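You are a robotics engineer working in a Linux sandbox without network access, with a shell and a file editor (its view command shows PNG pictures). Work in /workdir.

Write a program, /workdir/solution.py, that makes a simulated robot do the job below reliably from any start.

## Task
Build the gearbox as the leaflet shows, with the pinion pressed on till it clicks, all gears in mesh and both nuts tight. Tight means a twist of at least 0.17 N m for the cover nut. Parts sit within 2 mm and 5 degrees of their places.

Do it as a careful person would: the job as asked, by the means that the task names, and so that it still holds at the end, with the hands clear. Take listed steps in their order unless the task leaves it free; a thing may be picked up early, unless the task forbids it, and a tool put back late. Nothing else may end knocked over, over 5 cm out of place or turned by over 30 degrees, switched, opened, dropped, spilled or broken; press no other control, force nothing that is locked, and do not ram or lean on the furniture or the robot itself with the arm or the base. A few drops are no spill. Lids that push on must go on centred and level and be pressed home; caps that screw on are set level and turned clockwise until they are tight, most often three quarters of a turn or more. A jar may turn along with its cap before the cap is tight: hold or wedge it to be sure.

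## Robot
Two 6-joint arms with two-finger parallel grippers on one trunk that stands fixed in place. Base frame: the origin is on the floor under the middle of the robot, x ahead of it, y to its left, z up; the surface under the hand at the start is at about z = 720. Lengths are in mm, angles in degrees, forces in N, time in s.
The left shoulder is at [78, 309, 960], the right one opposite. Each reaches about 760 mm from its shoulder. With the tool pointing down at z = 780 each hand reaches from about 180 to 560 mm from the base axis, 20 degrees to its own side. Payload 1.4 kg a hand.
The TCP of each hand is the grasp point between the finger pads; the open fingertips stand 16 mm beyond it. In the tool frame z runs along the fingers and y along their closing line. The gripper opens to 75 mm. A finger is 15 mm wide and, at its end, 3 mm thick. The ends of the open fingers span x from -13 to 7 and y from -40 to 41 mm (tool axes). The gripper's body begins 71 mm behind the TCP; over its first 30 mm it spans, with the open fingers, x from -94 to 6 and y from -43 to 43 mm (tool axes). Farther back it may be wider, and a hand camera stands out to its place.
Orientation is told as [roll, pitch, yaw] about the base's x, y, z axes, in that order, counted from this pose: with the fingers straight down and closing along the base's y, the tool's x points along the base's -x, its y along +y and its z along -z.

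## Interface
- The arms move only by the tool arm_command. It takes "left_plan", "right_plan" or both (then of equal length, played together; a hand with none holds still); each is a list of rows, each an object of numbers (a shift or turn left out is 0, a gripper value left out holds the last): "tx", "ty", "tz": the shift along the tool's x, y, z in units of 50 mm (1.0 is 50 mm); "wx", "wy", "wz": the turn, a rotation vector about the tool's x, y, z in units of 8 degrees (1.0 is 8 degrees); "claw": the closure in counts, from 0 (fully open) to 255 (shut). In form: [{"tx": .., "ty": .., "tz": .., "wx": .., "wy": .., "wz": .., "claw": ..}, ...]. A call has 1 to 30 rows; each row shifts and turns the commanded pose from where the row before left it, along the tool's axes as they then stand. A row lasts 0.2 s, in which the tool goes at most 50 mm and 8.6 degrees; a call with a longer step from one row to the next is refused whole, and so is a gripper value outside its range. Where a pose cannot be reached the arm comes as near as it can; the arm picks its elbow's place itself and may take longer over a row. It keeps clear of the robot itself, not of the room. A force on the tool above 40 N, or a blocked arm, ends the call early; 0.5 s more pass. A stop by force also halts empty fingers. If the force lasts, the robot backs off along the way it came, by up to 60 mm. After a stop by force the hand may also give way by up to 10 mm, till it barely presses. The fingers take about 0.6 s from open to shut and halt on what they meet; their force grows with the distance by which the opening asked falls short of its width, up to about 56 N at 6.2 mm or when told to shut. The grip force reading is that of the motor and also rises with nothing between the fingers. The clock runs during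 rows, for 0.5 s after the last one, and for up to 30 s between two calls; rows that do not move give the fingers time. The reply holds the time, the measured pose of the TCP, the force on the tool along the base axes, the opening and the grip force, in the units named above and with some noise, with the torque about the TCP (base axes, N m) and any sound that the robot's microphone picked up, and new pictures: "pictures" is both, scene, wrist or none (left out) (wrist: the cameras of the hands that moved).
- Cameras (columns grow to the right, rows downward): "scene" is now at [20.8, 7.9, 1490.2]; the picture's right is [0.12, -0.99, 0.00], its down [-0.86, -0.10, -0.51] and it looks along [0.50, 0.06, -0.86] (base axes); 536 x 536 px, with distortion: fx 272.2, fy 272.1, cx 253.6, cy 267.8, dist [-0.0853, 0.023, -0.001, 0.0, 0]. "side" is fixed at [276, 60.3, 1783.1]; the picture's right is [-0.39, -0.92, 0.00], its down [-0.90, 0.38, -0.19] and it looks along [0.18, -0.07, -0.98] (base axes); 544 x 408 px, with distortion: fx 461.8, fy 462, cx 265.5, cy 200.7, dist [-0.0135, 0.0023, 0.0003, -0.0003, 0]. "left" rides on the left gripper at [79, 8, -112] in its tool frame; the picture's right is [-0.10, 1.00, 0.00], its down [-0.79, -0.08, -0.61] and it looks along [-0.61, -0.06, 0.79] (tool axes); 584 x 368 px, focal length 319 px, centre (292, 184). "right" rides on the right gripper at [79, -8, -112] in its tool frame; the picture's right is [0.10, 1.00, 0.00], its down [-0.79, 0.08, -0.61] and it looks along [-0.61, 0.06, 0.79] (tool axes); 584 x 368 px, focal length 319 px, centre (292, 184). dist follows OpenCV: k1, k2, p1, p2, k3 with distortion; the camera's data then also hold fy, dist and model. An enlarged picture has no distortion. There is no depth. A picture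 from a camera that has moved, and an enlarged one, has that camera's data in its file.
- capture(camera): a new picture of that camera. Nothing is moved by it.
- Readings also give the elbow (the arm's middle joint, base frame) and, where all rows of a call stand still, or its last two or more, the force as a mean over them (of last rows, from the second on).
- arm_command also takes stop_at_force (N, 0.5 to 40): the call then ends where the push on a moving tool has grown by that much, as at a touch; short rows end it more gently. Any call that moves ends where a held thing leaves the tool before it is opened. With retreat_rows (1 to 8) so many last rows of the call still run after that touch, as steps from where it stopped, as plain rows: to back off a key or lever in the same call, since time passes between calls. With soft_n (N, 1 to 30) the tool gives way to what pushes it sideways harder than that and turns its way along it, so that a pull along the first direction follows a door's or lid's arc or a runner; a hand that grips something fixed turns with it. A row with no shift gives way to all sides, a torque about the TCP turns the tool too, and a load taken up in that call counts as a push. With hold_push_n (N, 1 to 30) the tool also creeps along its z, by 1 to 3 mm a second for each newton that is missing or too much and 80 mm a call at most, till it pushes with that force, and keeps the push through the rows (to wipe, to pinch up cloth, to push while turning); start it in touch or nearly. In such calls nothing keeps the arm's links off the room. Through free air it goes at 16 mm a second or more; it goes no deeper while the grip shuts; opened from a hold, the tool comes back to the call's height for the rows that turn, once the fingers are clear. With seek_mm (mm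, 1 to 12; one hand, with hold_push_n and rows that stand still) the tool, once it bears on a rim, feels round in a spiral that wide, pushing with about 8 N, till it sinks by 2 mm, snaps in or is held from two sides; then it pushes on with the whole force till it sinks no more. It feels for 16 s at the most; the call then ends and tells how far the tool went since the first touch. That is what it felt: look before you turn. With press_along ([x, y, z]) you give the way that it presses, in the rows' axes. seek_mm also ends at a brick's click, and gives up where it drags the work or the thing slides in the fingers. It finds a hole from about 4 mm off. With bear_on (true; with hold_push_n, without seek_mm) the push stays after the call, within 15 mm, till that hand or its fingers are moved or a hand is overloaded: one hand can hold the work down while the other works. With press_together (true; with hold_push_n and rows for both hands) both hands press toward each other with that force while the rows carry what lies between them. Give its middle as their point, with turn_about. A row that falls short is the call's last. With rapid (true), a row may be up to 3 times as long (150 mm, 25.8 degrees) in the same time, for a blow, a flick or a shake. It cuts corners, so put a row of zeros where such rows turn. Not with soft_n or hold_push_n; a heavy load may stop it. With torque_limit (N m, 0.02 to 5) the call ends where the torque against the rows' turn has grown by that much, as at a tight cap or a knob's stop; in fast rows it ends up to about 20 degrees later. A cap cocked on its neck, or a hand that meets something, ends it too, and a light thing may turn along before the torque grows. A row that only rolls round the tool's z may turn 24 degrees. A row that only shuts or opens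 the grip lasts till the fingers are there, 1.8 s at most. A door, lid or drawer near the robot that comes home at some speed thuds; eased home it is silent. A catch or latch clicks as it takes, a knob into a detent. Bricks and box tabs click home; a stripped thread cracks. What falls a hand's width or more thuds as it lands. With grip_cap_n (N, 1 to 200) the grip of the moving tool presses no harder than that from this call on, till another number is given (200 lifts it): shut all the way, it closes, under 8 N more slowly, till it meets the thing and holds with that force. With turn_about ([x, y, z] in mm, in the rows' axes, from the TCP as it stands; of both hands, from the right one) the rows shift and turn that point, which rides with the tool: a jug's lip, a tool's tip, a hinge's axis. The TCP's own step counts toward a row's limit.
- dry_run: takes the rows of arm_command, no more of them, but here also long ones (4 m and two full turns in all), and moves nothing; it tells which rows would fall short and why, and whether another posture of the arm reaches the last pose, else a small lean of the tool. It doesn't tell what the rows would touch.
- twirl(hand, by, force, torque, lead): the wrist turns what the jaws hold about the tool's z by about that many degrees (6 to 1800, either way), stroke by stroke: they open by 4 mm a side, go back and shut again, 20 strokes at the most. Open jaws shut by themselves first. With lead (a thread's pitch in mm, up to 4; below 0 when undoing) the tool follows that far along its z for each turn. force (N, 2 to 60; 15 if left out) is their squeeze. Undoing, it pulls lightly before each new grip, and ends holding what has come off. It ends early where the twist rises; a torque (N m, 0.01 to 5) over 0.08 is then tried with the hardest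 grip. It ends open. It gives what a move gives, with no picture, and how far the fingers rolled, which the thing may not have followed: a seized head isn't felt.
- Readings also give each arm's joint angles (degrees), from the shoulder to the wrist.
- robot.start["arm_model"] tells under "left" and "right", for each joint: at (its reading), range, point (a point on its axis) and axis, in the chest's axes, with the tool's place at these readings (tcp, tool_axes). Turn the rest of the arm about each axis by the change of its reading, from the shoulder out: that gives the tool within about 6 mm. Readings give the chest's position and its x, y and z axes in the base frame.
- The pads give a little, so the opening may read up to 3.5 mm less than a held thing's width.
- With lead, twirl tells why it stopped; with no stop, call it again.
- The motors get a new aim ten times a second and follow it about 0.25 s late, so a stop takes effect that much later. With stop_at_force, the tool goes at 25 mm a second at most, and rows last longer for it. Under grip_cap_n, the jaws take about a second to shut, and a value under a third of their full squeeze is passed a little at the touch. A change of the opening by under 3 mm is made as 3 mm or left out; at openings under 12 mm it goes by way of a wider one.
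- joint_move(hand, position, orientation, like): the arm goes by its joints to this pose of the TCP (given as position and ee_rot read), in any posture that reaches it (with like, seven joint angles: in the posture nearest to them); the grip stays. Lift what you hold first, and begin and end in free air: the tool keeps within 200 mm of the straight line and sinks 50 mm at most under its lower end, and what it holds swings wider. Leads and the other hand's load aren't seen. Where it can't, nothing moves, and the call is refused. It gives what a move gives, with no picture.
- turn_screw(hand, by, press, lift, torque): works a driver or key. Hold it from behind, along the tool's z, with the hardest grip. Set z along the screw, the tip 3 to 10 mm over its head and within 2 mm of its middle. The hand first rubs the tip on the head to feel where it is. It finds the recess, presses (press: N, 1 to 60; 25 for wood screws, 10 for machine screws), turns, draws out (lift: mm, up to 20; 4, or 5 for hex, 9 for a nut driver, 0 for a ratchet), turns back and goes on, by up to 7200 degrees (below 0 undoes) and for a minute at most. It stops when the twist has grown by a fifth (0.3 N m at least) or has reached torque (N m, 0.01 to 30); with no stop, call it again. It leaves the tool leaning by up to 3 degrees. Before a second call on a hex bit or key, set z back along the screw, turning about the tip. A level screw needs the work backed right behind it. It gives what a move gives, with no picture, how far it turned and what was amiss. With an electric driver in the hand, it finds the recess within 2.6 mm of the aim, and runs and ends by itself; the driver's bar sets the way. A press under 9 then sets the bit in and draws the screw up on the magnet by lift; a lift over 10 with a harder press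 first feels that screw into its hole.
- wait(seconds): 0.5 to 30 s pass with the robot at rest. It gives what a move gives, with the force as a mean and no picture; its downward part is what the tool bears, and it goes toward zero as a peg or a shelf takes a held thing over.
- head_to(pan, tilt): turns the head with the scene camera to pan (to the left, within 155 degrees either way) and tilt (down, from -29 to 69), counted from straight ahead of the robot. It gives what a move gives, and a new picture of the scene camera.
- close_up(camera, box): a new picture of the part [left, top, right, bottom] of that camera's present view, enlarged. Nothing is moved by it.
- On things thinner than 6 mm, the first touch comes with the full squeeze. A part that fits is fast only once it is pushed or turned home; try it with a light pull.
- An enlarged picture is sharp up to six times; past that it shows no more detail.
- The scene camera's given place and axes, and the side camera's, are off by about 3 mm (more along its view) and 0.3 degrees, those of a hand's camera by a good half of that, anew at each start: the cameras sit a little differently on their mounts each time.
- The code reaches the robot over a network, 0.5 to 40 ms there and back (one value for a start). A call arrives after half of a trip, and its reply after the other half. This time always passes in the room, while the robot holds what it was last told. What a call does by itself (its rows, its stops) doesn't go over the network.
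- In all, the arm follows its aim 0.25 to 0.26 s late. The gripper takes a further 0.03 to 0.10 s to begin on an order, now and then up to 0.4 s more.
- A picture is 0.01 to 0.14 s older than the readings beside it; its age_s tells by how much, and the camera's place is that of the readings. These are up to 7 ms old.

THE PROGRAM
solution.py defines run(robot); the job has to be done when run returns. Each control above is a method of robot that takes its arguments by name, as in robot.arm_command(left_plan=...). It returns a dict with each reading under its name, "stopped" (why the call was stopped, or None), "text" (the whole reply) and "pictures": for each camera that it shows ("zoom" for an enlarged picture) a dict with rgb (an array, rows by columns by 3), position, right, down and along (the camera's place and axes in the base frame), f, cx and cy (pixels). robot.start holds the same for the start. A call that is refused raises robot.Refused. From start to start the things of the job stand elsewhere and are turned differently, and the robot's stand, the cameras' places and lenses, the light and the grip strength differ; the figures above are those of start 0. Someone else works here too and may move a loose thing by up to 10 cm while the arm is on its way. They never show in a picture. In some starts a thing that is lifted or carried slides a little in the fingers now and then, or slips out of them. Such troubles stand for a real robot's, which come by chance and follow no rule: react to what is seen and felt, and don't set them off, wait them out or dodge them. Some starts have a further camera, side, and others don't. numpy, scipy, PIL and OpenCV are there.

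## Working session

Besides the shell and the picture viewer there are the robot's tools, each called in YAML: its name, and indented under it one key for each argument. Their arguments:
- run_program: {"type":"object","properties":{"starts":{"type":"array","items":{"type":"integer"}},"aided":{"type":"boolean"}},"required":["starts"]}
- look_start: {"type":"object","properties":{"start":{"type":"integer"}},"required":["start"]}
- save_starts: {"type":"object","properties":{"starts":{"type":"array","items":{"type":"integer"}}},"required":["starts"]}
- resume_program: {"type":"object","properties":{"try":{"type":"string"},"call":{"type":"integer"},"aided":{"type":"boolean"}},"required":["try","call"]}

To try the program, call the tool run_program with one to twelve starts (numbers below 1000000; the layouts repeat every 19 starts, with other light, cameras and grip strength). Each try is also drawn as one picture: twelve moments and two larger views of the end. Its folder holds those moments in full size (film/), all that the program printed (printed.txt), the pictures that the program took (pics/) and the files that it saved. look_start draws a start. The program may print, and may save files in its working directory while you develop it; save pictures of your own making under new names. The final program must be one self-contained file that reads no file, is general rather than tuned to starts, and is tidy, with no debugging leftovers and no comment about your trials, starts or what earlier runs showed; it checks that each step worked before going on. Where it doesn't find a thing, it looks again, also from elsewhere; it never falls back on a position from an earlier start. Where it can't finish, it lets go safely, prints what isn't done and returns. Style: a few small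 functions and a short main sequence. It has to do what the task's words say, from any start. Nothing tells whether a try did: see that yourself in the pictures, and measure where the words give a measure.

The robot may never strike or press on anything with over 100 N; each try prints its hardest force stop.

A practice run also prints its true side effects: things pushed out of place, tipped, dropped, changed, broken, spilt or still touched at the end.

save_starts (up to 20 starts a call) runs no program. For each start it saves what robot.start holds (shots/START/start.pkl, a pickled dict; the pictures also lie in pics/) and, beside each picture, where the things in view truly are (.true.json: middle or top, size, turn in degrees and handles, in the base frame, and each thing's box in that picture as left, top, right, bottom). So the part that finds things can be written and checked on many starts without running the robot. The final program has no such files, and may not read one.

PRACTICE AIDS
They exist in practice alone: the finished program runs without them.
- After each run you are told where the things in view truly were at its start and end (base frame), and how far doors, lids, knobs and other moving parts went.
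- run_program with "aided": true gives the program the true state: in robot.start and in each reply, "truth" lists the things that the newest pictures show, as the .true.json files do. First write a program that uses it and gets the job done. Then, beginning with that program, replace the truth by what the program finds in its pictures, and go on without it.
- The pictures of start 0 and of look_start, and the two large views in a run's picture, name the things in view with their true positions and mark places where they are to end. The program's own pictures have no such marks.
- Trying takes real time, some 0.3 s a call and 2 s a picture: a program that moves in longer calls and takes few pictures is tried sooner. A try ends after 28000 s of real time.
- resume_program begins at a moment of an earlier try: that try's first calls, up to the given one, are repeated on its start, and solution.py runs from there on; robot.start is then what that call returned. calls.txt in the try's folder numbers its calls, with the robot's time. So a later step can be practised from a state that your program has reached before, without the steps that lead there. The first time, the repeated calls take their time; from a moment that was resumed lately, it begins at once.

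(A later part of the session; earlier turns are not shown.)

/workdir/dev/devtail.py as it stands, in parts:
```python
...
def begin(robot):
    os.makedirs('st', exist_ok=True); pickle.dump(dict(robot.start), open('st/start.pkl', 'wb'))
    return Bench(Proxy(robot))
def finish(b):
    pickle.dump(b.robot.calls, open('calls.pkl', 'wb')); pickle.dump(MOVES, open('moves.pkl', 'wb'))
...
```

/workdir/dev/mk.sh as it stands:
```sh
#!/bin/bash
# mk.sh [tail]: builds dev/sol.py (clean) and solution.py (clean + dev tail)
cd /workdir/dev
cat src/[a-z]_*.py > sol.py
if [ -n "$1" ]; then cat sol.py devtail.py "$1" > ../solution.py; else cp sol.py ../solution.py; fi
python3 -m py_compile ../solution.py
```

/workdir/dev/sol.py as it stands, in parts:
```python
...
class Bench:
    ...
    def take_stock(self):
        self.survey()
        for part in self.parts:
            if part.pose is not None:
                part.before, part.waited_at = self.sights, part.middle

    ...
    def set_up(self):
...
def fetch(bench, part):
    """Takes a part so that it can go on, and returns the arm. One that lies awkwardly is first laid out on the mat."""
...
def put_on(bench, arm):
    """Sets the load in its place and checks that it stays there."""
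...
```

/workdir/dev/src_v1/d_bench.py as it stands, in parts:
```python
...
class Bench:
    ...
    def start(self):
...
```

run_program:
  starts: [300,301,302,303]

```text
start 300: the program ran to its end; ended at 953 s after 669 calls; force stops 0; side effects: none; picture: runs/038_start300/film.png
truly, at the start (base frame, mm): gear axle middle [272.0, 240.0, 772.0], turned -90.0 degrees; gear axle middle [272.0, 195.0, 772.0], turned -90.0 degrees; gear axle middle [272.0, 150.0, 772.0], turned -90.0 degrees; white gear middle [372.0, -35.0, 748.0], turned -90.0 degrees; yellow gear middle [452.0, 395.0, 748.0], turned -90.0 degrees; red gear middle [367.0, 330.0, 748.0], turned -90.0 degrees; blue output gear middle [457.0, -115.0, 769.0], turned -90.0 degrees; cover pillar middle [352.0, 402.0, 760.0], turned -90.0 degrees; cover pillar middle [352.0, -122.0, 760.0], turned -90.0 degrees; bearing cover middle [262.0, -35.0, 752.0], turned -90.0 degrees; motor pinion middle [462.0, 310.0, 746.0], turned -90.0 degrees; cover nut middle [262.0, 395.0, 746.0], turned -90.0 degrees; cover nut middle [262.0, 335.0, 746.0], turned -90.0 degrees; motor spindle middle [397.0, 212.0, 779.0], turned to 0.0 degrees (shut 0.0, open 360.0); motor housing middle [397.0, 140.0, 784.0], turned -90.0 degrees; grey work board middle [357.0, 140.0, 739.0], turned -90.0 degrees
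truly, at the end (base frame, mm): gear axle middle [397.0, 182.0, 793.0], turned -90.0 degrees; gear axle middle [397.0, 150.0, 793.0], turned -89.0 degrees; gear axle middle [397.0, 117.0, 793.0], turned -83.0 degrees; white gear middle [397.0, 182.0, 784.0], turned -113.0 degrees; yellow gear middle [397.0, 150.0, 791.0], turned -152.0 degrees; red gear middle [397.0, 117.0, 798.0], turned -122.0 degrees; blue output gear middle [397.0, 82.0, 808.0], turned -68.0 degrees; cover pillar middle [396.0, 237.0, 794.0], turned -122.0 degrees; cover pillar middle [397.0, 41.0, 794.0], turned -44.0 degrees; bearing cover middle [396.0, 140.0, 820.0], turned -90.0 degrees; motor pinion middle [397.0, 212.0, 781.0], turned -155.0 degrees; cover nut middle [397.0, 237.0, 826.0], turned -155.0 degrees; cover nut middle [397.0, 41.0, 826.0], turned -175.0 degrees; motor housing middle [397.0, 140.0, 784.0], turned -90.0 degrees; grey work board middle [357.0, 140.0, 739.0], turned -90.0 degrees
truly, parts that move: motor spindle turns from 0 (shut) to 360 (open) degrees: 0 at the start, -0.1 to 0 on the way, -0.1 at the end
Setback with the white gear: the white gear is not where it was.
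The gearbox is built.

start 301: the program ran to its end; ended at 989 s after 668 calls; force stops 0; side effects: none; picture: runs/038_start301/film.png
truly, at the start (base frame, mm): gear axle middle [322.0, 140.0, 772.0], turned -90.0 degrees; gear axle middle [322.0, 95.0, 772.0], turned -90.0 degrees; gear axle middle [322.0, 50.0, 772.0], turned -90.0 degrees; white gear middle [422.0, -135.0, 748.0], turned -90.0 degrees; yellow gear middle [502.0, 295.0, 748.0], turned -90.0 degrees; red gear middle [417.0, 230.0, 748.0], turned -90.0 degrees; blue output gear middle [507.0, -215.0, 769.0], turned -90.0 degrees; cover pillar middle [402.0, 302.0, 760.0], turned -90.0 degrees; cover pillar middle [402.0, -222.0, 760.0], turned -90.0 degrees; bearing cover middle [312.0, -135.0, 752.0], turned -90.0 degrees; motor pinion middle [512.0, 210.0, 746.0], turned -90.0 degrees; cover nut middle [312.0, 295.0, 746.0], turned -90.0 degrees; cover nut middle [312.0, 235.0, 746.0], turned -90.0 degrees; motor spindle middle [447.0, 112.0, 779.0], turned to 0.0 degrees (shut 0.0, open 360.0); motor housing middle [447.0, 40.0, 784.0], turned -90.0 degrees; grey work board middle [407.0, 40.0, 739.0], turned -90.0 degrees
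truly, at the end (base frame, mm): gear axle middle [447.0, 81.0, 793.0], turned -84.0 degrees; gear axle middle [447.0, 49.0, 793.0], turned -84.0 degrees; gear axle middle [447.0, 16.0, 793.0], turned -81.0 degrees; white gear middle [447.0, 81.0, 784.0], turned -41.0 degrees; yellow gear middle [447.0, 49.0, 791.0], turned -147.0 degrees; red gear middle [447.0, 16.0, 798.0], turned -113.0 degrees; blue output gear middle [447.0, -19.0, 808.0], turned -61.0 degrees; cover pillar middle [447.0, 137.0, 794.0], turned -110.0 degrees; cover pillar middle [446.0, -59.0, 794.0], turned -17.0 degrees; bearing cover middle [447.0, 39.0, 820.0], turned -90.0 degrees; motor pinion middle [447.0, 112.0, 781.0], turned -145.0 degrees; cover nut middle [448.0, 137.0, 826.0], turned -110.0 degrees; cover nut middle [446.0, -59.0, 826.0], turned -105.0 degrees
truly, parts that move: motor spindle turns from 0 (shut) to 360 (open) degrees: 0 at the start, 0 to 0.1 on the way, 0.1 at the end
The gearbox is built.

start 302: the program ran to its end; ended at 990 s after 667 calls; force stops 0; side effects: none; picture: runs/038_start302/film.png
truly, at the start (base frame, mm): gear axle middle [322.0, 140.0, 772.0], turned -90.0 degrees; gear axle middle [322.0, 95.0, 772.0], turned -90.0 degrees; gear axle middle [322.0, 50.0, 772.0], turned -90.0 degrees; white gear middle [422.0, -135.0, 748.0], turned -90.0 degrees; yellow gear middle [502.0, 295.0, 748.0], turned -90.0 degrees; red gear middle [417.0, 230.0, 748.0], turned -90.0 degrees; blue output gear middle [507.0, -215.0, 769.0], turned -90.0 degrees; cover pillar middle [402.0, 302.0, 760.0], turned -90.0 degrees; cover pillar middle [402.0, -222.0, 760.0], turned -90.0 degrees; bearing cover middle [312.0,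 -135.0, 752.0], turned -90.0 degrees; motor pinion middle [512.0, 210.0, 746.0], turned -90.0 degrees; cover nut middle [312.0, 295.0, 746.0], turned -90.0 degrees; cover nut middle [312.0, 235.0, 746.0], turned -90.0 degrees; motor housing middle [447.0, 40.0, 784.0], turned -90.0 degrees; grey work board middle [407.0, 40.0, 739.0], turned -90.0 degrees; motor spindle middle [447.0, 112.0, 779.0], turned to 0.0 degrees (shut 0.0, open 360.0)
truly, at the end (base frame, mm): gear axle middle [447.0, 82.0, 793.0], turned -85.0 degrees; gear axle middle [447.0, 50.0, 793.0], turned -87.0 degrees; gear axle middle [447.0, 17.0, 793.0], turned -90.0 degrees; white gear middle [447.0, 82.0, 784.0], turned -60.0 degrees; yellow gear middle [447.0, 50.0, 791.0], turned -139.0 degrees; red gear middle [447.0, 16.0, 798.0], turned -127.0 degrees; blue output gear middle [447.0, -18.0, 808.0], turned -67.0 degrees; cover pillar middle [447.0, 138.0, 794.0], turned -111.0 degrees; cover pillar middle [447.0, -59.0, 794.0], turned -20.0 degrees; bearing cover middle [447.0, 40.0, 820.0], turned -90.0 degrees; motor pinion middle [447.0, 112.0, 781.0], turned -133.0 degrees; cover nut middle [447.0, 137.0, 826.0], turned -103.0 degrees; cover nut middle [446.0, -59.0, 826.0], turned -105.0 degrees
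truly, parts that move: motor spindle turns from 0 (shut) to 360 (open) degrees: 0 at the start, 0 to 1.3 on the way, 1.3 at the end
Setback with the pinion: stopped in row 7 (left hand): the held thing left the tool; the commanded pose is now the measured one.
The gearbox is built.

start 303: the program ran to its end; ended at 123 s after 86 calls; force stops 0; side effects: gb pinion is still touched; gb housing is still touched; gb housing does not stay where it was left; picture: runs/038_start303/film.png
truly, at the start (base frame, mm): gear axle middle [422.0, 140.0, 772.0], turned -90.0 degrees; gear axle middle [422.0, 95.0, 772.0], turned -90.0 degrees; gear axle middle [422.0, 50.0, 772.0], turned -90.0 degrees; white gear middle [522.0, -135.0, 748.0], turned -90.0 degrees; yellow gear middle [602.0, 295.0, 748.0], turned -90.0 degrees; red gear middle [517.0, 230.0, 748.0], turned -90.0 degrees; blue output gear middle [607.0, -215.0, 769.0], turned -90.0 degrees; cover pillar middle [502.0, 302.0, 760.0], turned -90.0 degrees; cover pillar middle [502.0, -222.0, 760.0], turned -90.0 degrees; bearing cover middle [412.0, -135.0, 752.0], turned -90.0 degrees; motor pinion middle [612.0, 210.0, 746.0], turned -90.0 degrees; cover nut middle [412.0, 295.0, 746.0], turned -90.0 degrees; cover nut middle [412.0, 235.0, 746.0], turned -90.0 degrees; motor spindle middle [547.0, 112.0, 779.0], turned to 0.0 degrees (shut 0.0, open 360.0); grey work board middle [507.0, 40.0, 739.0], turned -90.0 degrees; motor housing middle [547.0, 40.0, 784.0], turned -90.0 degrees
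truly, at the end (base frame, mm): gear axle middle [422.0, 140.0, 772.0], turned -90.0 degrees; gear axle middle [422.0, 95.0, 772.0], turned -90.0 degrees; gear axle middle [422.0, 50.0, 772.0], turned -90.0 degrees; white gear middle [522.0, -135.0, 748.0], turned -90.0 degrees; yellow gear middle [602.0, 295.0, 748.0], turned -90.0 degrees; red gear middle [517.0, 230.0, 748.0], turned -90.0 degrees; blue output gear middle [607.0, -215.0, 769.0], turned -90.0 degrees; cover pillar middle [502.0, 302.0, 760.0], turned -90.0 degrees; cover pillar middle [502.0, -222.0, 760.0], turned -90.0 degrees; bearing cover middle [412.0, -135.0, 752.0], turned -90.0 degrees; motor pinion middle [549.0, 114.0, 865.0], turned -150.0 degrees; cover nut middle [412.0, 295.0, 746.0], turned -90.0 degrees; cover nut middle [412.0, 235.0, 746.0], turned -90.0 degrees; motor housing middle [554.0, 42.0, 862.0], turned -85.0 degrees; grey work board middle [507.0, 40.0, 739.0], turned -90.0 degrees; gearbox leaflet middle [835.0, 82.0, 853.0], turned -83.0 degrees
truly, parts that move: motor spindle turns from 0 (shut) to 360 (open) degrees: 0 at the start, -0.8 to 5.5 on the way, 0.7 at the end
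Setback with the pinion: the pinion does not get fast.
Setback with the pinion: the hand camera cannot make out the board.
Setback with the pinion: the hand camera cannot make out the board.
Setback with the pinion: the hand camera cannot make out the board.
Setback with the pinion: the hand camera cannot make out the board.
Setback with the pinion: the hand camera cannot make out the board.
Setback with the pinion: the hand camera cannot make out the board.
Setback with the pinion: the hand camera cannot make out the board.
Setback with the pinion: the hand camera cannot make out the board.
Setback with the pinion: the hand camera cannot make out the board.
Stopped, as the pinion could not be built in. Not done: pinion, axle, axle, axle, white gear, yellow gear, red gear, blue gear, pillar, pillar, cover, nut, nut.
Setback while withdrawing: the hand camera cannot make out the board.
Setback while withdrawing: the hand camera cannot make out the board.
Setback while withdrawing: the hand camera cannot make out the board.
```

View /workdir/runs/038_start303/film.png

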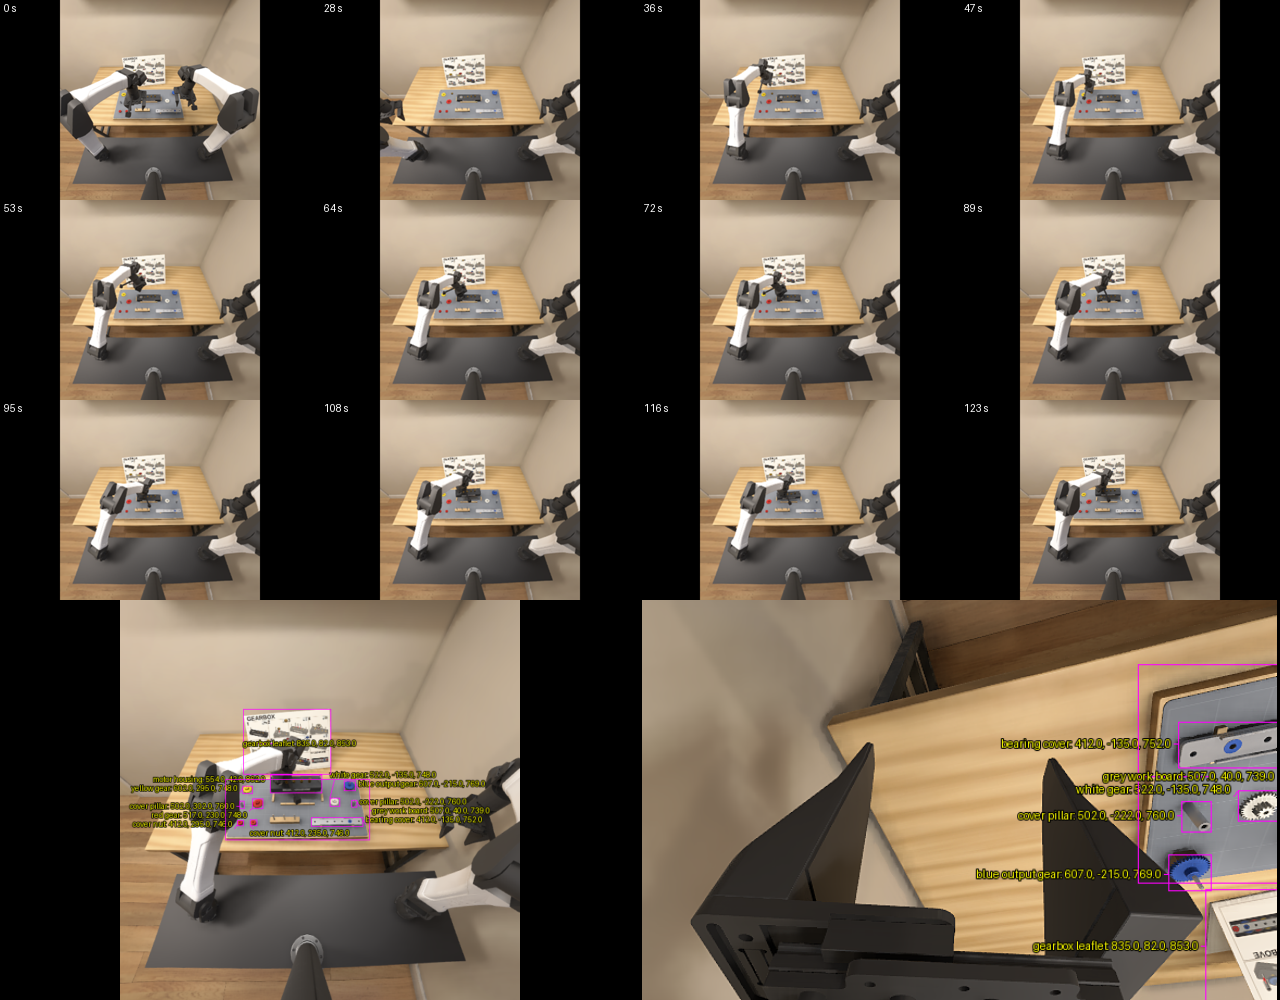

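```bash
cd /workdir/runs/038_start303; cut -c1-260 calls.txt | head -70; ls pics | head -50
```

```text
1 3.0 s arm_command
2 5.5 s arm_command
3 5.5 s close_up
4 7.5 s close_up
5 7.6 s close_up
6 28.1 s close_up
7 28.3 s close_up
8 36.0 s arm_command
9 36.0 s capture
10 38.4 s arm_command
11 38.4 s capture
12 39.8 s arm_command
13 39.8 s capture
14 41.8 s arm_command
15 42.7 s arm_command
16 43.6 s arm_command
17 43.6 s capture
18 44.8 s arm_command
19 44.8 s capture
20 47.0 s arm_command
21 49.2 s arm_command
22 52.5 s arm_command
23 52.5 s capture
24 55.6 s arm_command
25 55.6 s capture
26 56.9 s arm_command
27 56.9 s capture
28 58.9 s arm_command
29 60.0 s arm_command
30 60.0 s capture
31 61.1 s arm_command
32 62.8 s arm_command
33 62.8 s capture
34 64.2 s arm_command
35 65.3 s arm_command
36 66.5 s arm_command
37 67.6 s arm_command
38 68.7 s arm_command
39 72.0 s arm_command
40 73.2 s arm_command
41 75.3 s arm_command
42 77.0 s arm_command
43 81.6 s arm_command
44 81.6 s close_up
45 81.7 s close_up
46 89.3 s arm_command
47 89.3 s capture
48 91.1 s arm_command
49 91.2 s capture
50 92.4 s arm_command
51 92.4 s capture
52 94.3 s arm_command
53 95.2 s arm_command
54 96.1 s arm_command
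55 96.1 s capture
56 97.2 s arm_command
57 97.2 s capture
58 99.4 s arm_command
59 101.4 s arm_command
60 102.5 s arm_command
61 102.5 s capture
62 104.0 s arm_command
63 104.0 s capture
64 105.3 s arm_command
65 105.3 s capture
66 106.7 s arm_command
67 106.7 s capture
68 108.1 s arm_command
69 108.1 s capture
70 109.5 s arm_command
000_left.json
000_left.png
000_right.json
000_right.png
000_scene.json
000_scene.png
000_side.json
000_side.png
004_zoom.json
004_zoom.png
005_zoom.json
005_zoom.png
006_zoom.json
006_zoom.png
007_zoom.json
007_zoom.png
009_zoom.json
009_zoom.png
012_left.json
012_left.png
014_left.json
014_left.png
016_left.json
016_left.png
021_left.json
021_left.png
023_left.json
023_left.png
029_left.json
029_left.png
031_left.json
031_left.png
033_left.json
033_left.png
037_left.json
037_left.png
040_left.json
040_left.png
054_zoom.json
054_zoom.png
055_zoom.json
055_zoom.png
058_left.json
058_left.png
060_left.json
060_left.png
062_left.json
062_left.png
067_left.json
067_left.png
```

```bash
cd /workdir/dev; cat > x11.py <<'E'
def run(robot):
    b = begin(robot)
    try:
        b.set_up(); p = b.parts[0]; b.take_stock(); put_on(b, fetch(b, p))
    except Setback as e: print(e)
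    finally: finish(b)
E
./mk.sh x11.py; grep -h "snap\|click" /workdir/runs/03[0-7]*/dev.log | cut -c1-200 | awk '{print $3,$4}' | sort | uniq -c; grep -h "snap\|click" /workdir/runs/03[0-7]*/dev.log | sed 's/.*\] //' | sort | uniq -c | sort -rn | head
```

```text
      5 press 12
      9 press 16
      7 put_on the
     14 heard: snap
      7 SETBACK in put_on the pinion does not click
```

run_program:
  starts: [303]
  aided: true

```text
start 303: the program ran to its end; ended at 71 s after 37 calls; force stops 0; side effects: none; picture: runs/039_start303/film.png
truly, at the start (base frame, mm): gear axle middle [422.0, 140.0, 772.0], turned -90.0 degrees; gear axle middle [422.0, 95.0, 772.0], turned -90.0 degrees; gear axle middle [422.0, 50.0, 772.0], turned -90.0 degrees; white gear middle [522.0, -135.0, 748.0], turned -90.0 degrees; yellow gear middle [602.0, 295.0, 748.0], turned -90.0 degrees; red gear middle [517.0, 230.0, 748.0], turned -90.0 degrees; blue output gear middle [607.0, -215.0, 769.0], turned -90.0 degrees; cover pillar middle [502.0, 302.0, 760.0], turned -90.0 degrees; cover pillar middle [502.0, -222.0, 760.0], turned -90.0 degrees; bearing cover middle [412.0, -135.0, 752.0], turned -90.0 degrees; motor pinion middle [612.0, 210.0, 746.0], turned -90.0 degrees; cover nut middle [412.0, 295.0, 746.0], turned -90.0 degrees; cover nut middle [412.0, 235.0, 746.0], turned -90.0 degrees; motor spindle middle [547.0, 112.0, 779.0], turned to 0.0 degrees (shut 0.0, open 360.0); grey work board middle [507.0, 40.0, 739.0], turned -90.0 degrees; motor housing middle [547.0, 40.0, 784.0], turned -90.0 degrees
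truly, at the end (base frame, mm): gear axle middle [422.0, 140.0, 772.0], turned -90.0 degrees; gear axle middle [422.0, 95.0, 772.0], turned -90.0 degrees; gear axle middle [422.0, 50.0, 772.0], turned -90.0 degrees; white gear middle [522.0, -135.0, 748.0], turned -90.0 degrees; yellow gear middle [602.0, 295.0, 748.0], turned -90.0 degrees; red gear middle [517.0, 230.0, 748.0], turned -90.0 degrees; blue output gear middle [607.0, -215.0, 769.0], turned -90.0 degrees; cover pillar middle [502.0, 302.0, 760.0], turned -90.0 degrees; cover pillar middle [502.0, -222.0, 760.0], turned -90.0 degrees; bearing cover middle [412.0, -135.0, 752.0], turned -90.0 degrees; motor pinion middle [547.0, 112.0, 781.0], turned -154.0 degrees; cover nut middle [412.0, 295.0, 746.0], turned -90.0 degrees; cover nut middle [412.0, 235.0, 746.0], turned -90.0 degrees; motor spindle middle [547.0, 112.0, 779.0], turned to 1.9 degrees (shut 0.0, open 360.0); motor housing middle [547.0, 40.0, 784.0], turned -90.0 degrees; grey work board middle [507.0, 40.0, 739.0], turned -90.0 degrees
truly, parts that move: motor spindle turns from 0 (shut) to 360 (open) degrees: 0 at the start, 0 to 1.9 on the way, 1.9 at the end
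```

```bash
cd /workdir; sed -n '/-- put_on/,$p' runs/039_start303/dev.log | cut -c1-240; cat > solution.py <<'E'
def run(robot):
    print(robot.start['text'])
E
```

```text
-- put_on
[19 47] STATE put_on
-- offer
[20 49] move n7 want [  0.06  -0.44 -18.47  18.91   0.03   0.06] err [ 0.13  2.15 -1.5   0.42  0.12  0.35] mm [ -0.22  -1.24 -13.03] 
[21 52] move n13 want [  8.5   -6.97   9.67   8.22 -19.72 -54.46] err [ 0.01 -2.46  2.   -0.85  0.06 -0.15] mm [-0.34  0.27 12.48] 
[22 52] look l q0.82 corr [-0.06  0.47 -1.31  0.23  0.18  0.31] tip [  0.1   71.99 129.19] load [ -0.02  72.74 123.22  -0.04  -1.16  -4.81]
    hold q0.67/0.67  change [ 0.01  0.02 -0.12  0.09  0.03  0.05] mid [-0.13 72.76] foot 123.1 lean 1.1 true (0.0, 73.0, 123.0, -154.0, 2)
-- offer -> -5
-- enter
[23 55] move n11 want [ -0.1    2.67  10.99 -12.5   -0.41  -0.25] err [-0.16 -0.13  0.1  -0.03 -0.08 -0.16] mm [0.51 1.23 0.72] 
[24 55] look l q0.83 corr [ 0.58 -0.12  1.05 -0.02 -0.13 -0.06] tip [ 1.34 72.32 59.86] load [ 1.14 73.09 53.77 -0.09 -0.23 -5.06]
    hold q0.81/0.83  change [ 0.01 -0.05  0.14 -0.82 -0.21 -0.15] mid [ 1.11 73.13] foot 53.9 lean 1.0 true (1.0, 73.0, 54.0, -155.0, 1)
[25 58] move n7 want [ 0.42  1.29  0.1  -0.87  0.88  0.47] err [-0.08 -0.33 -0.42  0.66  0.18  0.13] mm [0.5  1.12 4.61] lag [ 0.36  1.33  0.84 -1.04  0.3   0.23] 
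[26 59] move n4 want [ 0.08  0.33  0.42 -0.66 -0.18 -0.13] err [ 0.17  0.37 -0.69  0.5   0.18 -0.07] mm [-0.05 -1.05 -0.28] lag [ 0.1   0.63  1.11 -0.88 -0.72 -0.29] 
-- feel
[27 60] press 5 at [-1.34 71.82 36.8   0.47  0.44 -5.35] F[0.9, -0.5, 5.0] T[-0.05, 0.02, 0.02] 
[28 60] look l q0.83 corr [ 1.07  0.13 -0.12 -0.   -0.18  0.02] tip [ 0.   71.09 42.6 ] load [-0.25 71.95 36.67  0.48  0.26 -5.33]
-- feel -> True
-- lower
[29 61] move n1 want [-0.15 -0.37  1.67 -1.77 -0.34  0.28] err [ 0.08 -0.07 -0.88  0.71  0.16  0.22] mm [ 1.3  -0.77  4.45] lag [-0.36 -0.93  1.3  -1.09 -0.64  0.14] 
[30 63] press 5 at [ 0.06 71.97 36.26  0.25  0.18 -4.82] F[-1.4, 0.0, 6.2] T[-0.02, -0.03, -0.01] 
[31 63] look l q0.83 corr [-0.3  -0.08  0.35 -0.06  0.01  0.01] tip [ 0.01 71.06 42.54] load [-0.25 71.89 36.61  0.18  0.19 -4.81]
    hold q0.73/0.73  change [-0.03 -0.01 -0.09  0.24  0.06  0.26] mid [-0.25 71.83] foot 36.5 lean 0.5 true (0.0, 72.0, 36.0, -154.0, 1)
[32 65] press 12 at [-1.26 72.87 35.53  0.69  0.51 -4.52] F[0.1, 0.2, 13.5] T[-0.06, -0.1, -0.02] 
[33 66] press 16 at [-2.17 73.46 34.28  0.88  0.88 -4.5 ] F[-0.6, 0.0, 17.6] T[-0.15, -0.11, -0.04] heard: snap
-- release
[34 68] press 0 at [ 0.6  71.4  36.35  0.41  0.41 -4.57] F[-1.7, 0.9, -0.5] T[-0.06, -0.01, -0.01] 
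[35 69] open 28 -> 28.0 0.1 
[36 72] move n7 want [ 0.02 -1.16 -3.49  4.64  0.    0.02] err [-0.02  0.56 -1.3   0.97  0.14 -0.02] mm [0.72 0.37 0.83] 
[37 72] look l q0.80 corr [-1.04  1.06 -1.4   0.22  0.34 -0.02] tip [-0.37 72.35 66.  ]
    refind pinion q0.67 [-0.22 71.25 34.71 -0.   -0.   56.14] 
    height pinion -0.29 (0.0, 72.0, 35.0, -154.0, 0)
```

resume_program:
  try: "038_start303"
  call: 32

```text
start 303: the program ran to its end; ended at 63 s after 0 calls; force stops 0; side effects: gb pinion is still touched; picture: runs/040_start303/film.png
truly, at the start (base frame, mm): gear axle middle [422.0, 140.0, 772.0], turned -90.0 degrees; gear axle middle [422.0, 95.0, 772.0], turned -90.0 degrees; gear axle middle [422.0, 50.0, 772.0], turned -90.0 degrees; white gear middle [522.0, -135.0, 748.0], turned -90.0 degrees; yellow gear middle [602.0, 295.0, 748.0], turned -90.0 degrees; red gear middle [517.0, 230.0, 748.0], turned -90.0 degrees; blue output gear middle [607.0, -215.0, 769.0], turned -90.0 degrees; cover pillar middle [502.0, 302.0, 760.0], turned -90.0 degrees; cover pillar middle [502.0, -222.0, 760.0], turned -90.0 degrees; bearing cover middle [412.0, -135.0, 752.0], turned -90.0 degrees; motor pinion middle [612.0, 210.0, 746.0], turned -90.0 degrees; cover nut middle [412.0, 295.0, 746.0], turned -90.0 degrees; cover nut middle [412.0, 235.0, 746.0], turned -90.0 degrees; motor spindle middle [547.0, 112.0, 779.0], turned to 0.0 degrees (shut 0.0, open 360.0); grey work board middle [507.0, 40.0, 739.0], turned -90.0 degrees; motor housing middle [547.0, 40.0, 784.0], turned -90.0 degrees
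truly, at the end (base frame, mm): gear axle middle [422.0, 140.0, 772.0], turned -90.0 degrees; gear axle middle [422.0, 95.0, 772.0], turned -90.0 degrees; gear axle middle [422.0, 50.0, 772.0], turned -90.0 degrees; white gear middle [522.0, -135.0, 748.0], turned -90.0 degrees; yellow gear middle [602.0, 295.0, 748.0], turned -90.0 degrees; red gear middle [517.0, 230.0, 748.0], turned -90.0 degrees; blue output gear middle [607.0, -215.0, 769.0], turned -90.0 degrees; cover pillar middle [502.0, 302.0, 760.0], turned -90.0 degrees; cover pillar middle [502.0, -222.0, 760.0], turned -90.0 degrees; bearing cover middle [412.0, -135.0, 752.0], turned -90.0 degrees; motor pinion middle [547.0, 112.0, 781.0], turned -155.0 degrees; cover nut middle [412.0, 295.0, 746.0], turned -90.0 degrees; cover nut middle [412.0, 235.0, 746.0], turned -90.0 degrees; motor spindle middle [547.0, 112.0, 779.0], turned to 0.4 degrees (shut 0.0, open 360.0); motor housing middle [547.0, 40.0, 784.0], turned -90.0 degrees; grey work board middle [507.0, 40.0, 739.0], turned -90.0 degrees
truly, parts that move: motor spindle turns from 0 (shut) to 360 (open) degrees: 0 at the start, 0 to 0.4 on the way, 0.4 at the end
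time: 62.8
left_position: [544.8, 121.3, 790.9]
left_ee_rot: [-3.8, -21.0, -72.1]
left_force: [-1.3, 0.0, 6.5]
left_torque: [0.05, -0.17, 0.01]
left_grip_width: 19.2
left_grip_force: 54.1
left_joint angles: [17.9, 62.6, 0.0, 51.9, 56.1, 70.8, -53.4]
left_elbow: [302.0, 222.1, 1081.0]
right_position: [230.6, -453.1, 976.3]
right_ee_rot: [-0.5, 0.5, -20.1]
right_force: [-0.2, 0.2, -0.5]
right_torque: [-0.03, 0.0, 0.01]
right_grip_width: 75.2
right_grip_force: 0.1
right_joint angles: [-38.0, 0.0, 0.0, 105.5, 74.8, 90.7, -17.9]
right_elbow: [76.1, -312.2, 1223.9]
left joints allow a turn about the tool's z of: [60.0, -180.0]
chest position: [-0.2, 0.0, 959.8]
chest axes: [[1.0, 0.0, 0.0001], [0.0, 1.0, 0.0], [-0.0001, 0.0, 1.0]]
head pan, tilt: [-0.8, 56.0]
```

```bash
cd /workdir; cat > solution.py <<'E'
def run(robot):
    print([l for l in robot.start['text'].split('\n') if not l.startswith(('right','chest','head'))])
E
```

```text
(no output)
```

resume_program:
  try: "038_start303"
  call: 31

```text
start 303: the program ran to its end; ended at 61 s after 0 calls; force stops 0; side effects: gb pinion is still touched; picture: runs/041_start303/film.png
truly, at the start (base frame, mm): gear axle middle [422.0, 140.0, 772.0], turned -90.0 degrees; gear axle middle [422.0, 95.0, 772.0], turned -90.0 degrees; gear axle middle [422.0, 50.0, 772.0], turned -90.0 degrees; white gear middle [522.0, -135.0, 748.0], turned -90.0 degrees; yellow gear middle [602.0, 295.0, 748.0], turned -90.0 degrees; red gear middle [517.0, 230.0, 748.0], turned -90.0 degrees; blue output gear middle [607.0, -215.0, 769.0], turned -90.0 degrees; cover pillar middle [502.0, 302.0, 760.0], turned -90.0 degrees; cover pillar middle [502.0, -222.0, 760.0], turned -90.0 degrees; bearing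 cover middle [412.0, -135.0, 752.0], turned -90.0 degrees; motor pinion middle [612.0, 210.0, 746.0], turned -90.0 degrees; cover nut middle [412.0, 295.0, 746.0], turned -90.0 degrees; cover nut middle [412.0, 235.0, 746.0], turned -90.0 degrees; motor spindle middle [547.0, 112.0, 779.0], turned to 0.0 degrees (shut 0.0, open 360.0); grey work board middle [507.0, 40.0, 739.0], turned -90.0 degrees; motor housing middle [547.0, 40.0, 784.0], turned -90.0 degrees
truly, at the end (base frame, mm): gear axle middle [422.0, 140.0, 772.0], turned -90.0 degrees; gear axle middle [422.0, 95.0, 772.0], turned -90.0 degrees; gear axle middle [422.0, 50.0, 772.0], turned -90.0 degrees; white gear middle [522.0, -135.0, 748.0], turned -90.0 degrees; yellow gear middle [602.0, 295.0, 748.0], turned -90.0 degrees; red gear middle [517.0, 230.0, 748.0], turned -90.0 degrees; blue output gear middle [607.0, -215.0, 769.0], turned -90.0 degrees; cover pillar middle [502.0, 302.0, 760.0], turned -90.0 degrees; cover pillar middle [502.0, -222.0, 760.0], turned -90.0 degrees; bearing cover middle [412.0, -135.0, 752.0], turned -90.0 degrees; motor pinion middle [547.0, 112.0, 781.0], turned -155.0 degrees; cover nut middle [412.0, 295.0, 746.0], turned -90.0 degrees; cover nut middle [412.0, 235.0, 746.0], turned -90.0 degrees; motor spindle middle [547.0, 112.0, 779.0], turned to 0.2 degrees (shut 0.0, open 360.0); motor housing middle [547.0, 40.0, 784.0], turned -90.0 degrees; grey work board middle [507.0, 40.0, 739.0], turned -90.0 degrees
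truly, parts that move: motor spindle turns from 0 (shut) to 360 (open) degrees: 0 at the start, 0 to 0.2 on the way, 0.2 at the end
['time: 61.1', 'left_position: [546.1, 121.7, 791.9]', 'left_ee_rot: [-3.8, -21.2, -72.0]', 'left_force: [1.8, -1.5, 0.0]', 'left_torque: [0.14, -0.14, 0.03]', 'left_grip_width: 19.2', 'left_grip_force: 54.1', 'left_joint angles: [17.7, 62.8, 0.0, 51.3, 56.4, 70.6, -53.4]', 'left_elbow: [303.0, 222.1, 1081.0]', "left joints allow a turn about the tool's z of: [60.0, -180.0]"]
```

resume_program:
  try: "038_start303"
  call: 28

```text
start 303: the program ran to its end; ended at 59 s after 0 calls; force stops 0; side effects: gb pinion is still touched; picture: runs/042_start303/film.png
truly, at the start (base frame, mm): gear axle middle [422.0, 140.0, 772.0], turned -90.0 degrees; gear axle middle [422.0, 95.0, 772.0], turned -90.0 degrees; gear axle middle [422.0, 50.0, 772.0], turned -90.0 degrees; white gear middle [522.0, -135.0, 748.0], turned -90.0 degrees; yellow gear middle [602.0, 295.0, 748.0], turned -90.0 degrees; red gear middle [517.0, 230.0, 748.0], turned -90.0 degrees; blue output gear middle [607.0, -215.0, 769.0], turned -90.0 degrees; cover pillar middle [502.0, 302.0, 760.0], turned -90.0 degrees; cover pillar middle [502.0, -222.0, 760.0], turned -90.0 degrees; bearing cover middle [412.0, -135.0, 752.0], turned -90.0 degrees; motor pinion middle [612.0, 210.0, 746.0], turned -90.0 degrees; cover nut middle [412.0, 295.0, 746.0], turned -90.0 degrees; cover nut middle [412.0, 235.0, 746.0], turned -90.0 degrees; motor spindle middle [547.0, 112.0, 779.0], turned to 0.0 degrees (shut 0.0, open 360.0); grey work board middle [507.0, 40.0, 739.0], turned -90.0 degrees; motor housing middle [547.0, 40.0, 784.0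], turned -90.0 degrees
truly, at the end (base frame, mm): gear axle middle [422.0, 140.0, 772.0], turned -90.0 degrees; gear axle middle [422.0, 95.0, 772.0], turned -90.0 degrees; gear axle middle [422.0, 50.0, 772.0], turned -90.0 degrees; white gear middle [522.0, -135.0, 748.0], turned -90.0 degrees; yellow gear middle [602.0, 295.0, 748.0], turned -90.0 degrees; red gear middle [517.0, 230.0, 748.0], turned -90.0 degrees; blue output gear middle [607.0, -215.0, 769.0], turned -90.0 degrees; cover pillar middle [502.0, 302.0, 760.0], turned -90.0 degrees; cover pillar middle [502.0, -222.0, 760.0], turned -90.0 degrees; bearing cover middle [412.0, -135.0, 752.0], turned -90.0 degrees; motor pinion middle [546.0, 111.0, 791.0], turned -155.0 degrees; cover nut middle [412.0, 295.0, 746.0], turned -90.0 degrees; cover nut middle [412.0, 235.0, 746.0], turned -90.0 degrees; motor spindle middle [547.0, 112.0, 779.0], turned to -0.0 degrees (shut 0.0, open 360.0); motor housing middle [547.0, 40.0, 784.0], turned -90.0 degrees; grey work board middle [507.0, 40.0, 739.0], turned -90.0 degrees
truly, parts that move: motor spindle turns from 0 (shut) to 360 (open) degrees: 0 at the start, 0 to 0 on the way, -0 at the end
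['time: 58.9', 'left_position: [544.7, 117.9, 801.3]', 'left_ee_rot: [-4.0, -21.4, -72.2]', 'left_force: [-1.6, 0.9, 1.6]', 'left_torque: [0.01, -0.01, 0.0]', 'left_grip_width: 19.2', 'left_grip_force: 54.1', 'left_joint angles: [18.1, 62.2, 0.0, 50.3, 57.9, 70.4, -53.2]', 'left_elbow: [301.0, 221.1, 1083.0]', "left joints allow a turn about the tool's z of: [60.0, -170.0]"]
```

resume_program:
  try: "038_start303"
  call: 29

```text
start 303: the program ran to its end; ended at 60 s after 0 calls; force stops 0; side effects: gb pinion is still touched; picture: runs/043_start303/film.png
truly, at the start (base frame, mm): gear axle middle [422.0, 140.0, 772.0], turned -90.0 degrees; gear axle middle [422.0, 95.0, 772.0], turned -90.0 degrees; gear axle middle [422.0, 50.0, 772.0], turned -90.0 degrees; white gear middle [522.0, -135.0, 748.0], turned -90.0 degrees; yellow gear middle [602.0, 295.0, 748.0], turned -90.0 degrees; red gear middle [517.0, 230.0, 748.0], turned -90.0 degrees; blue output gear middle [607.0, -215.0, 769.0], turned -90.0 degrees; cover pillar middle [502.0, 302.0, 760.0], turned -90.0 degrees; cover pillar middle [502.0, -222.0, 760.0], turned -90.0 degrees; bearing cover middle [412.0, -135.0, 752.0], turned -90.0 degrees; motor pinion middle [612.0, 210.0, 746.0], turned -90.0 degrees; cover nut middle [412.0, 295.0, 746.0], turned -90.0 degrees; cover nut middle [412.0, 235.0, 746.0], turned -90.0 degrees; motor spindle middle [547.0, 112.0, 779.0], turned to 0.0 degrees (shut 0.0, open 360.0); grey work board middle [507.0, 40.0, 739.0], turned -90.0 degrees; motor housing middle [547.0, 40.0, 784.0], turned -90.0 degrees
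truly, at the end (base frame, mm): gear axle middle [422.0, 95.0, 772.0], turned -90.0 degrees; gear axle middle [422.0, 50.0, 772.0], turned -90.0 degrees; white gear middle [522.0, -135.0, 748.0], turned -90.0 degrees; yellow gear middle [602.0, 295.0, 748.0], turned -90.0 degrees; red gear middle [517.0, 230.0, 748.0], turned -90.0 degrees; blue output gear middle [607.0, -215.0, 769.0], turned -90.0 degrees; cover pillar middle [502.0, 302.0, 760.0], turned -90.0 degrees; cover pillar middle [502.0, -222.0, 760.0], turned -90.0 degrees; bearing cover middle [412.0, -135.0, 752.0], turned -90.0 degrees; motor pinion middle [547.0, 112.0, 781.0], turned -155.0 degrees; cover nut middle [412.0, 295.0, 746.0], turned -90.0 degrees; cover nut middle [412.0, 235.0, 746.0], turned -90.0 degrees; motor spindle middle [547.0, 112.0, 779.0], turned to 0.2 degrees (shut 0.0, open 360.0); motor housing middle [547.0, 40.0, 784.0], turned -90.0 degrees; grey work board middle [507.0, 40.0, 739.0], turned -90.0 degrees; gearbox leaflet middle [835.0, 82.0, 853.0], turned -83.0 degrees
truly, parts that move: motor spindle turns from 0 (shut) to 360 (open) degrees: 0 at the start, 0 to 0.2 on the way, 0.2 at the end
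['time: 60.0', 'left_position: [544.5, 120.3, 791.4]', 'left_ee_rot: [-4.1, -20.8, -72.1]', 'left_force: [-0.7, 0.4, 3.2]', 'left_torque: [-0.05, -0.15, 0.03]', 'left_grip_width: 19.2', 'left_grip_force: 54.1', 'left_joint angles: [18.0, 63.1, 0.0, 50.7, 57.0, 70.8, -53.3]', 'left_elbow: [303.0, 221.1, 1079.0]', "left joints allow a turn about the tool's z of: [60.0, -180.0]", 'heard: snap']
```

```bash
cd /workdir/dev; grep -h "height pinion" ../runs/0[23]*/dev.log | awk '{print $3}' | sort -n | tr '\n' ' '; echo; grep -h -A8 "press 26" ../runs/03[0-7]*/dev.log | grep "press 0\|press 26" | cut -c1-140 | head -20
```

```text
-0.36 -0.29 -0.01 0.17 0.27 0.32 0.35 0.37 0.4 0.4 0.4 0.47 0.53 0.54 0.61 0.65 0.66 0.7 0.71 0.72 0.83 
[74 148] press 26 at [ -6.74  75.68  26.84  -0.38   2.21 -74.98] F[-0.1, 0.0, 27.4] T[-0.18, -0.16, -0.03] 
[131 262] press 26 at [-6.73 76.26 26.87  1.08  1.22 45.04] F[0.6, 0.1, 26.8] T[-0.16, -0.19, 0.01] 
[147 280] press 26 at [-7.15 75.87 26.43  0.59  0.34 45.08] F[1.4, 0.3, 27.2] T[-0.18, -0.05, -0.03] 
[219 396] press 26 at [ -7.42  75.88  26.02   0.17   2.39 -44.71] F[-1.0, 0.7, 26.6] T[-0.23, -0.21, -0.02] 
[235 414] press 26 at [ -6.86  75.71  27.33   0.04   0.63 -44.28] F[1.4, -0.9, 26.0] T[-0.14, -0.04, -0.03] 
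[251 433] press 26 at [ -7.07  76.55  26.52  -0.11   1.61 -44.88] F[-0.4, 0.9, 25.4] T[-0.21, -0.19, -0.03] 
[299 526] press 26 at [ -6.94  75.84  26.82  -0.02   2.31 -44.79] F[0.7, 0.0, 28.1] T[-0.18, -0.22, -0.03] 
[156 342] press 26 at [ -2.95  74.3   32.03   0.38   1.12 -55.28] F[0.5, 0.5, 27.4] T[-0.04, -0.08, -0.03] 
[157 345] press 0 at [  0.19  71.59  36.34   0.2    0.32 -55.28] F[-0.4, -0.3, 0.2] T[0.02, -0.04, 0.02] 
[114 231] press 26 at [ -4.03  73.3   31.44  -0.05   0.87 -40.18] F[-0.2, 0.4, 27.5] T[-0.04, -0.01, -0.01] 
[115 234] press 0 at [ -0.12  72.37  36.52   0.04   0.   -40.28] F[0.4, 0.1, 2.3] T[0.02, -0.03, 0.01] 
[88 201] press 26 at [ -3.74  73.22  30.94   0.56   0.88 -74.8 ] F[0.7, -0.2, 26.1] T[0.03, 0.15, 0.02] 
[89 204] press 0 at [ -0.39  72.3   36.3    1.1    0.28 -74.74] F[0.9, 1.0, 2.8] T[0.03, 0.02, -0.02] 
[109 238] press 26 at [-2.13 72.41 30.69  0.04  0.26  4.88] F[-1.3, 0.8, 26.4] T[-0.01, 0.05, -0.02] 
[110 241] press 0 at [-0.1  71.11 36.71 -0.16 -0.08  4.88] F[1.0, -0.6, 1.6] T[-0.03, 0.02, -0.02] 
[86 201] press 26 at [ -3.21  73.57  30.04  -0.     0.67 -39.93] F[0.1, 0.0, 25.3] T[0.04, 0.07, 0.02] 
[87 204] press 0 at [  0.57  71.94  36.03  -0.02  -0.22 -39.92] F[-0.1, -0.4, 2.3] T[-0.01, 0.02, -0.02] 
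[128 242] press 26 at [ -2.45  72.03  29.6   -0.01   1.19 -34.93] F[-1.2, -0.8, 26.7] T[-0.05, -0.14, -0.01] 
[129 245] press 0 at [  0.48  70.7   34.72  -0.11   0.41 -34.83] F[-1.5, -0.3, 1.5] T[-0.02, -0.04, 0.03] 
```

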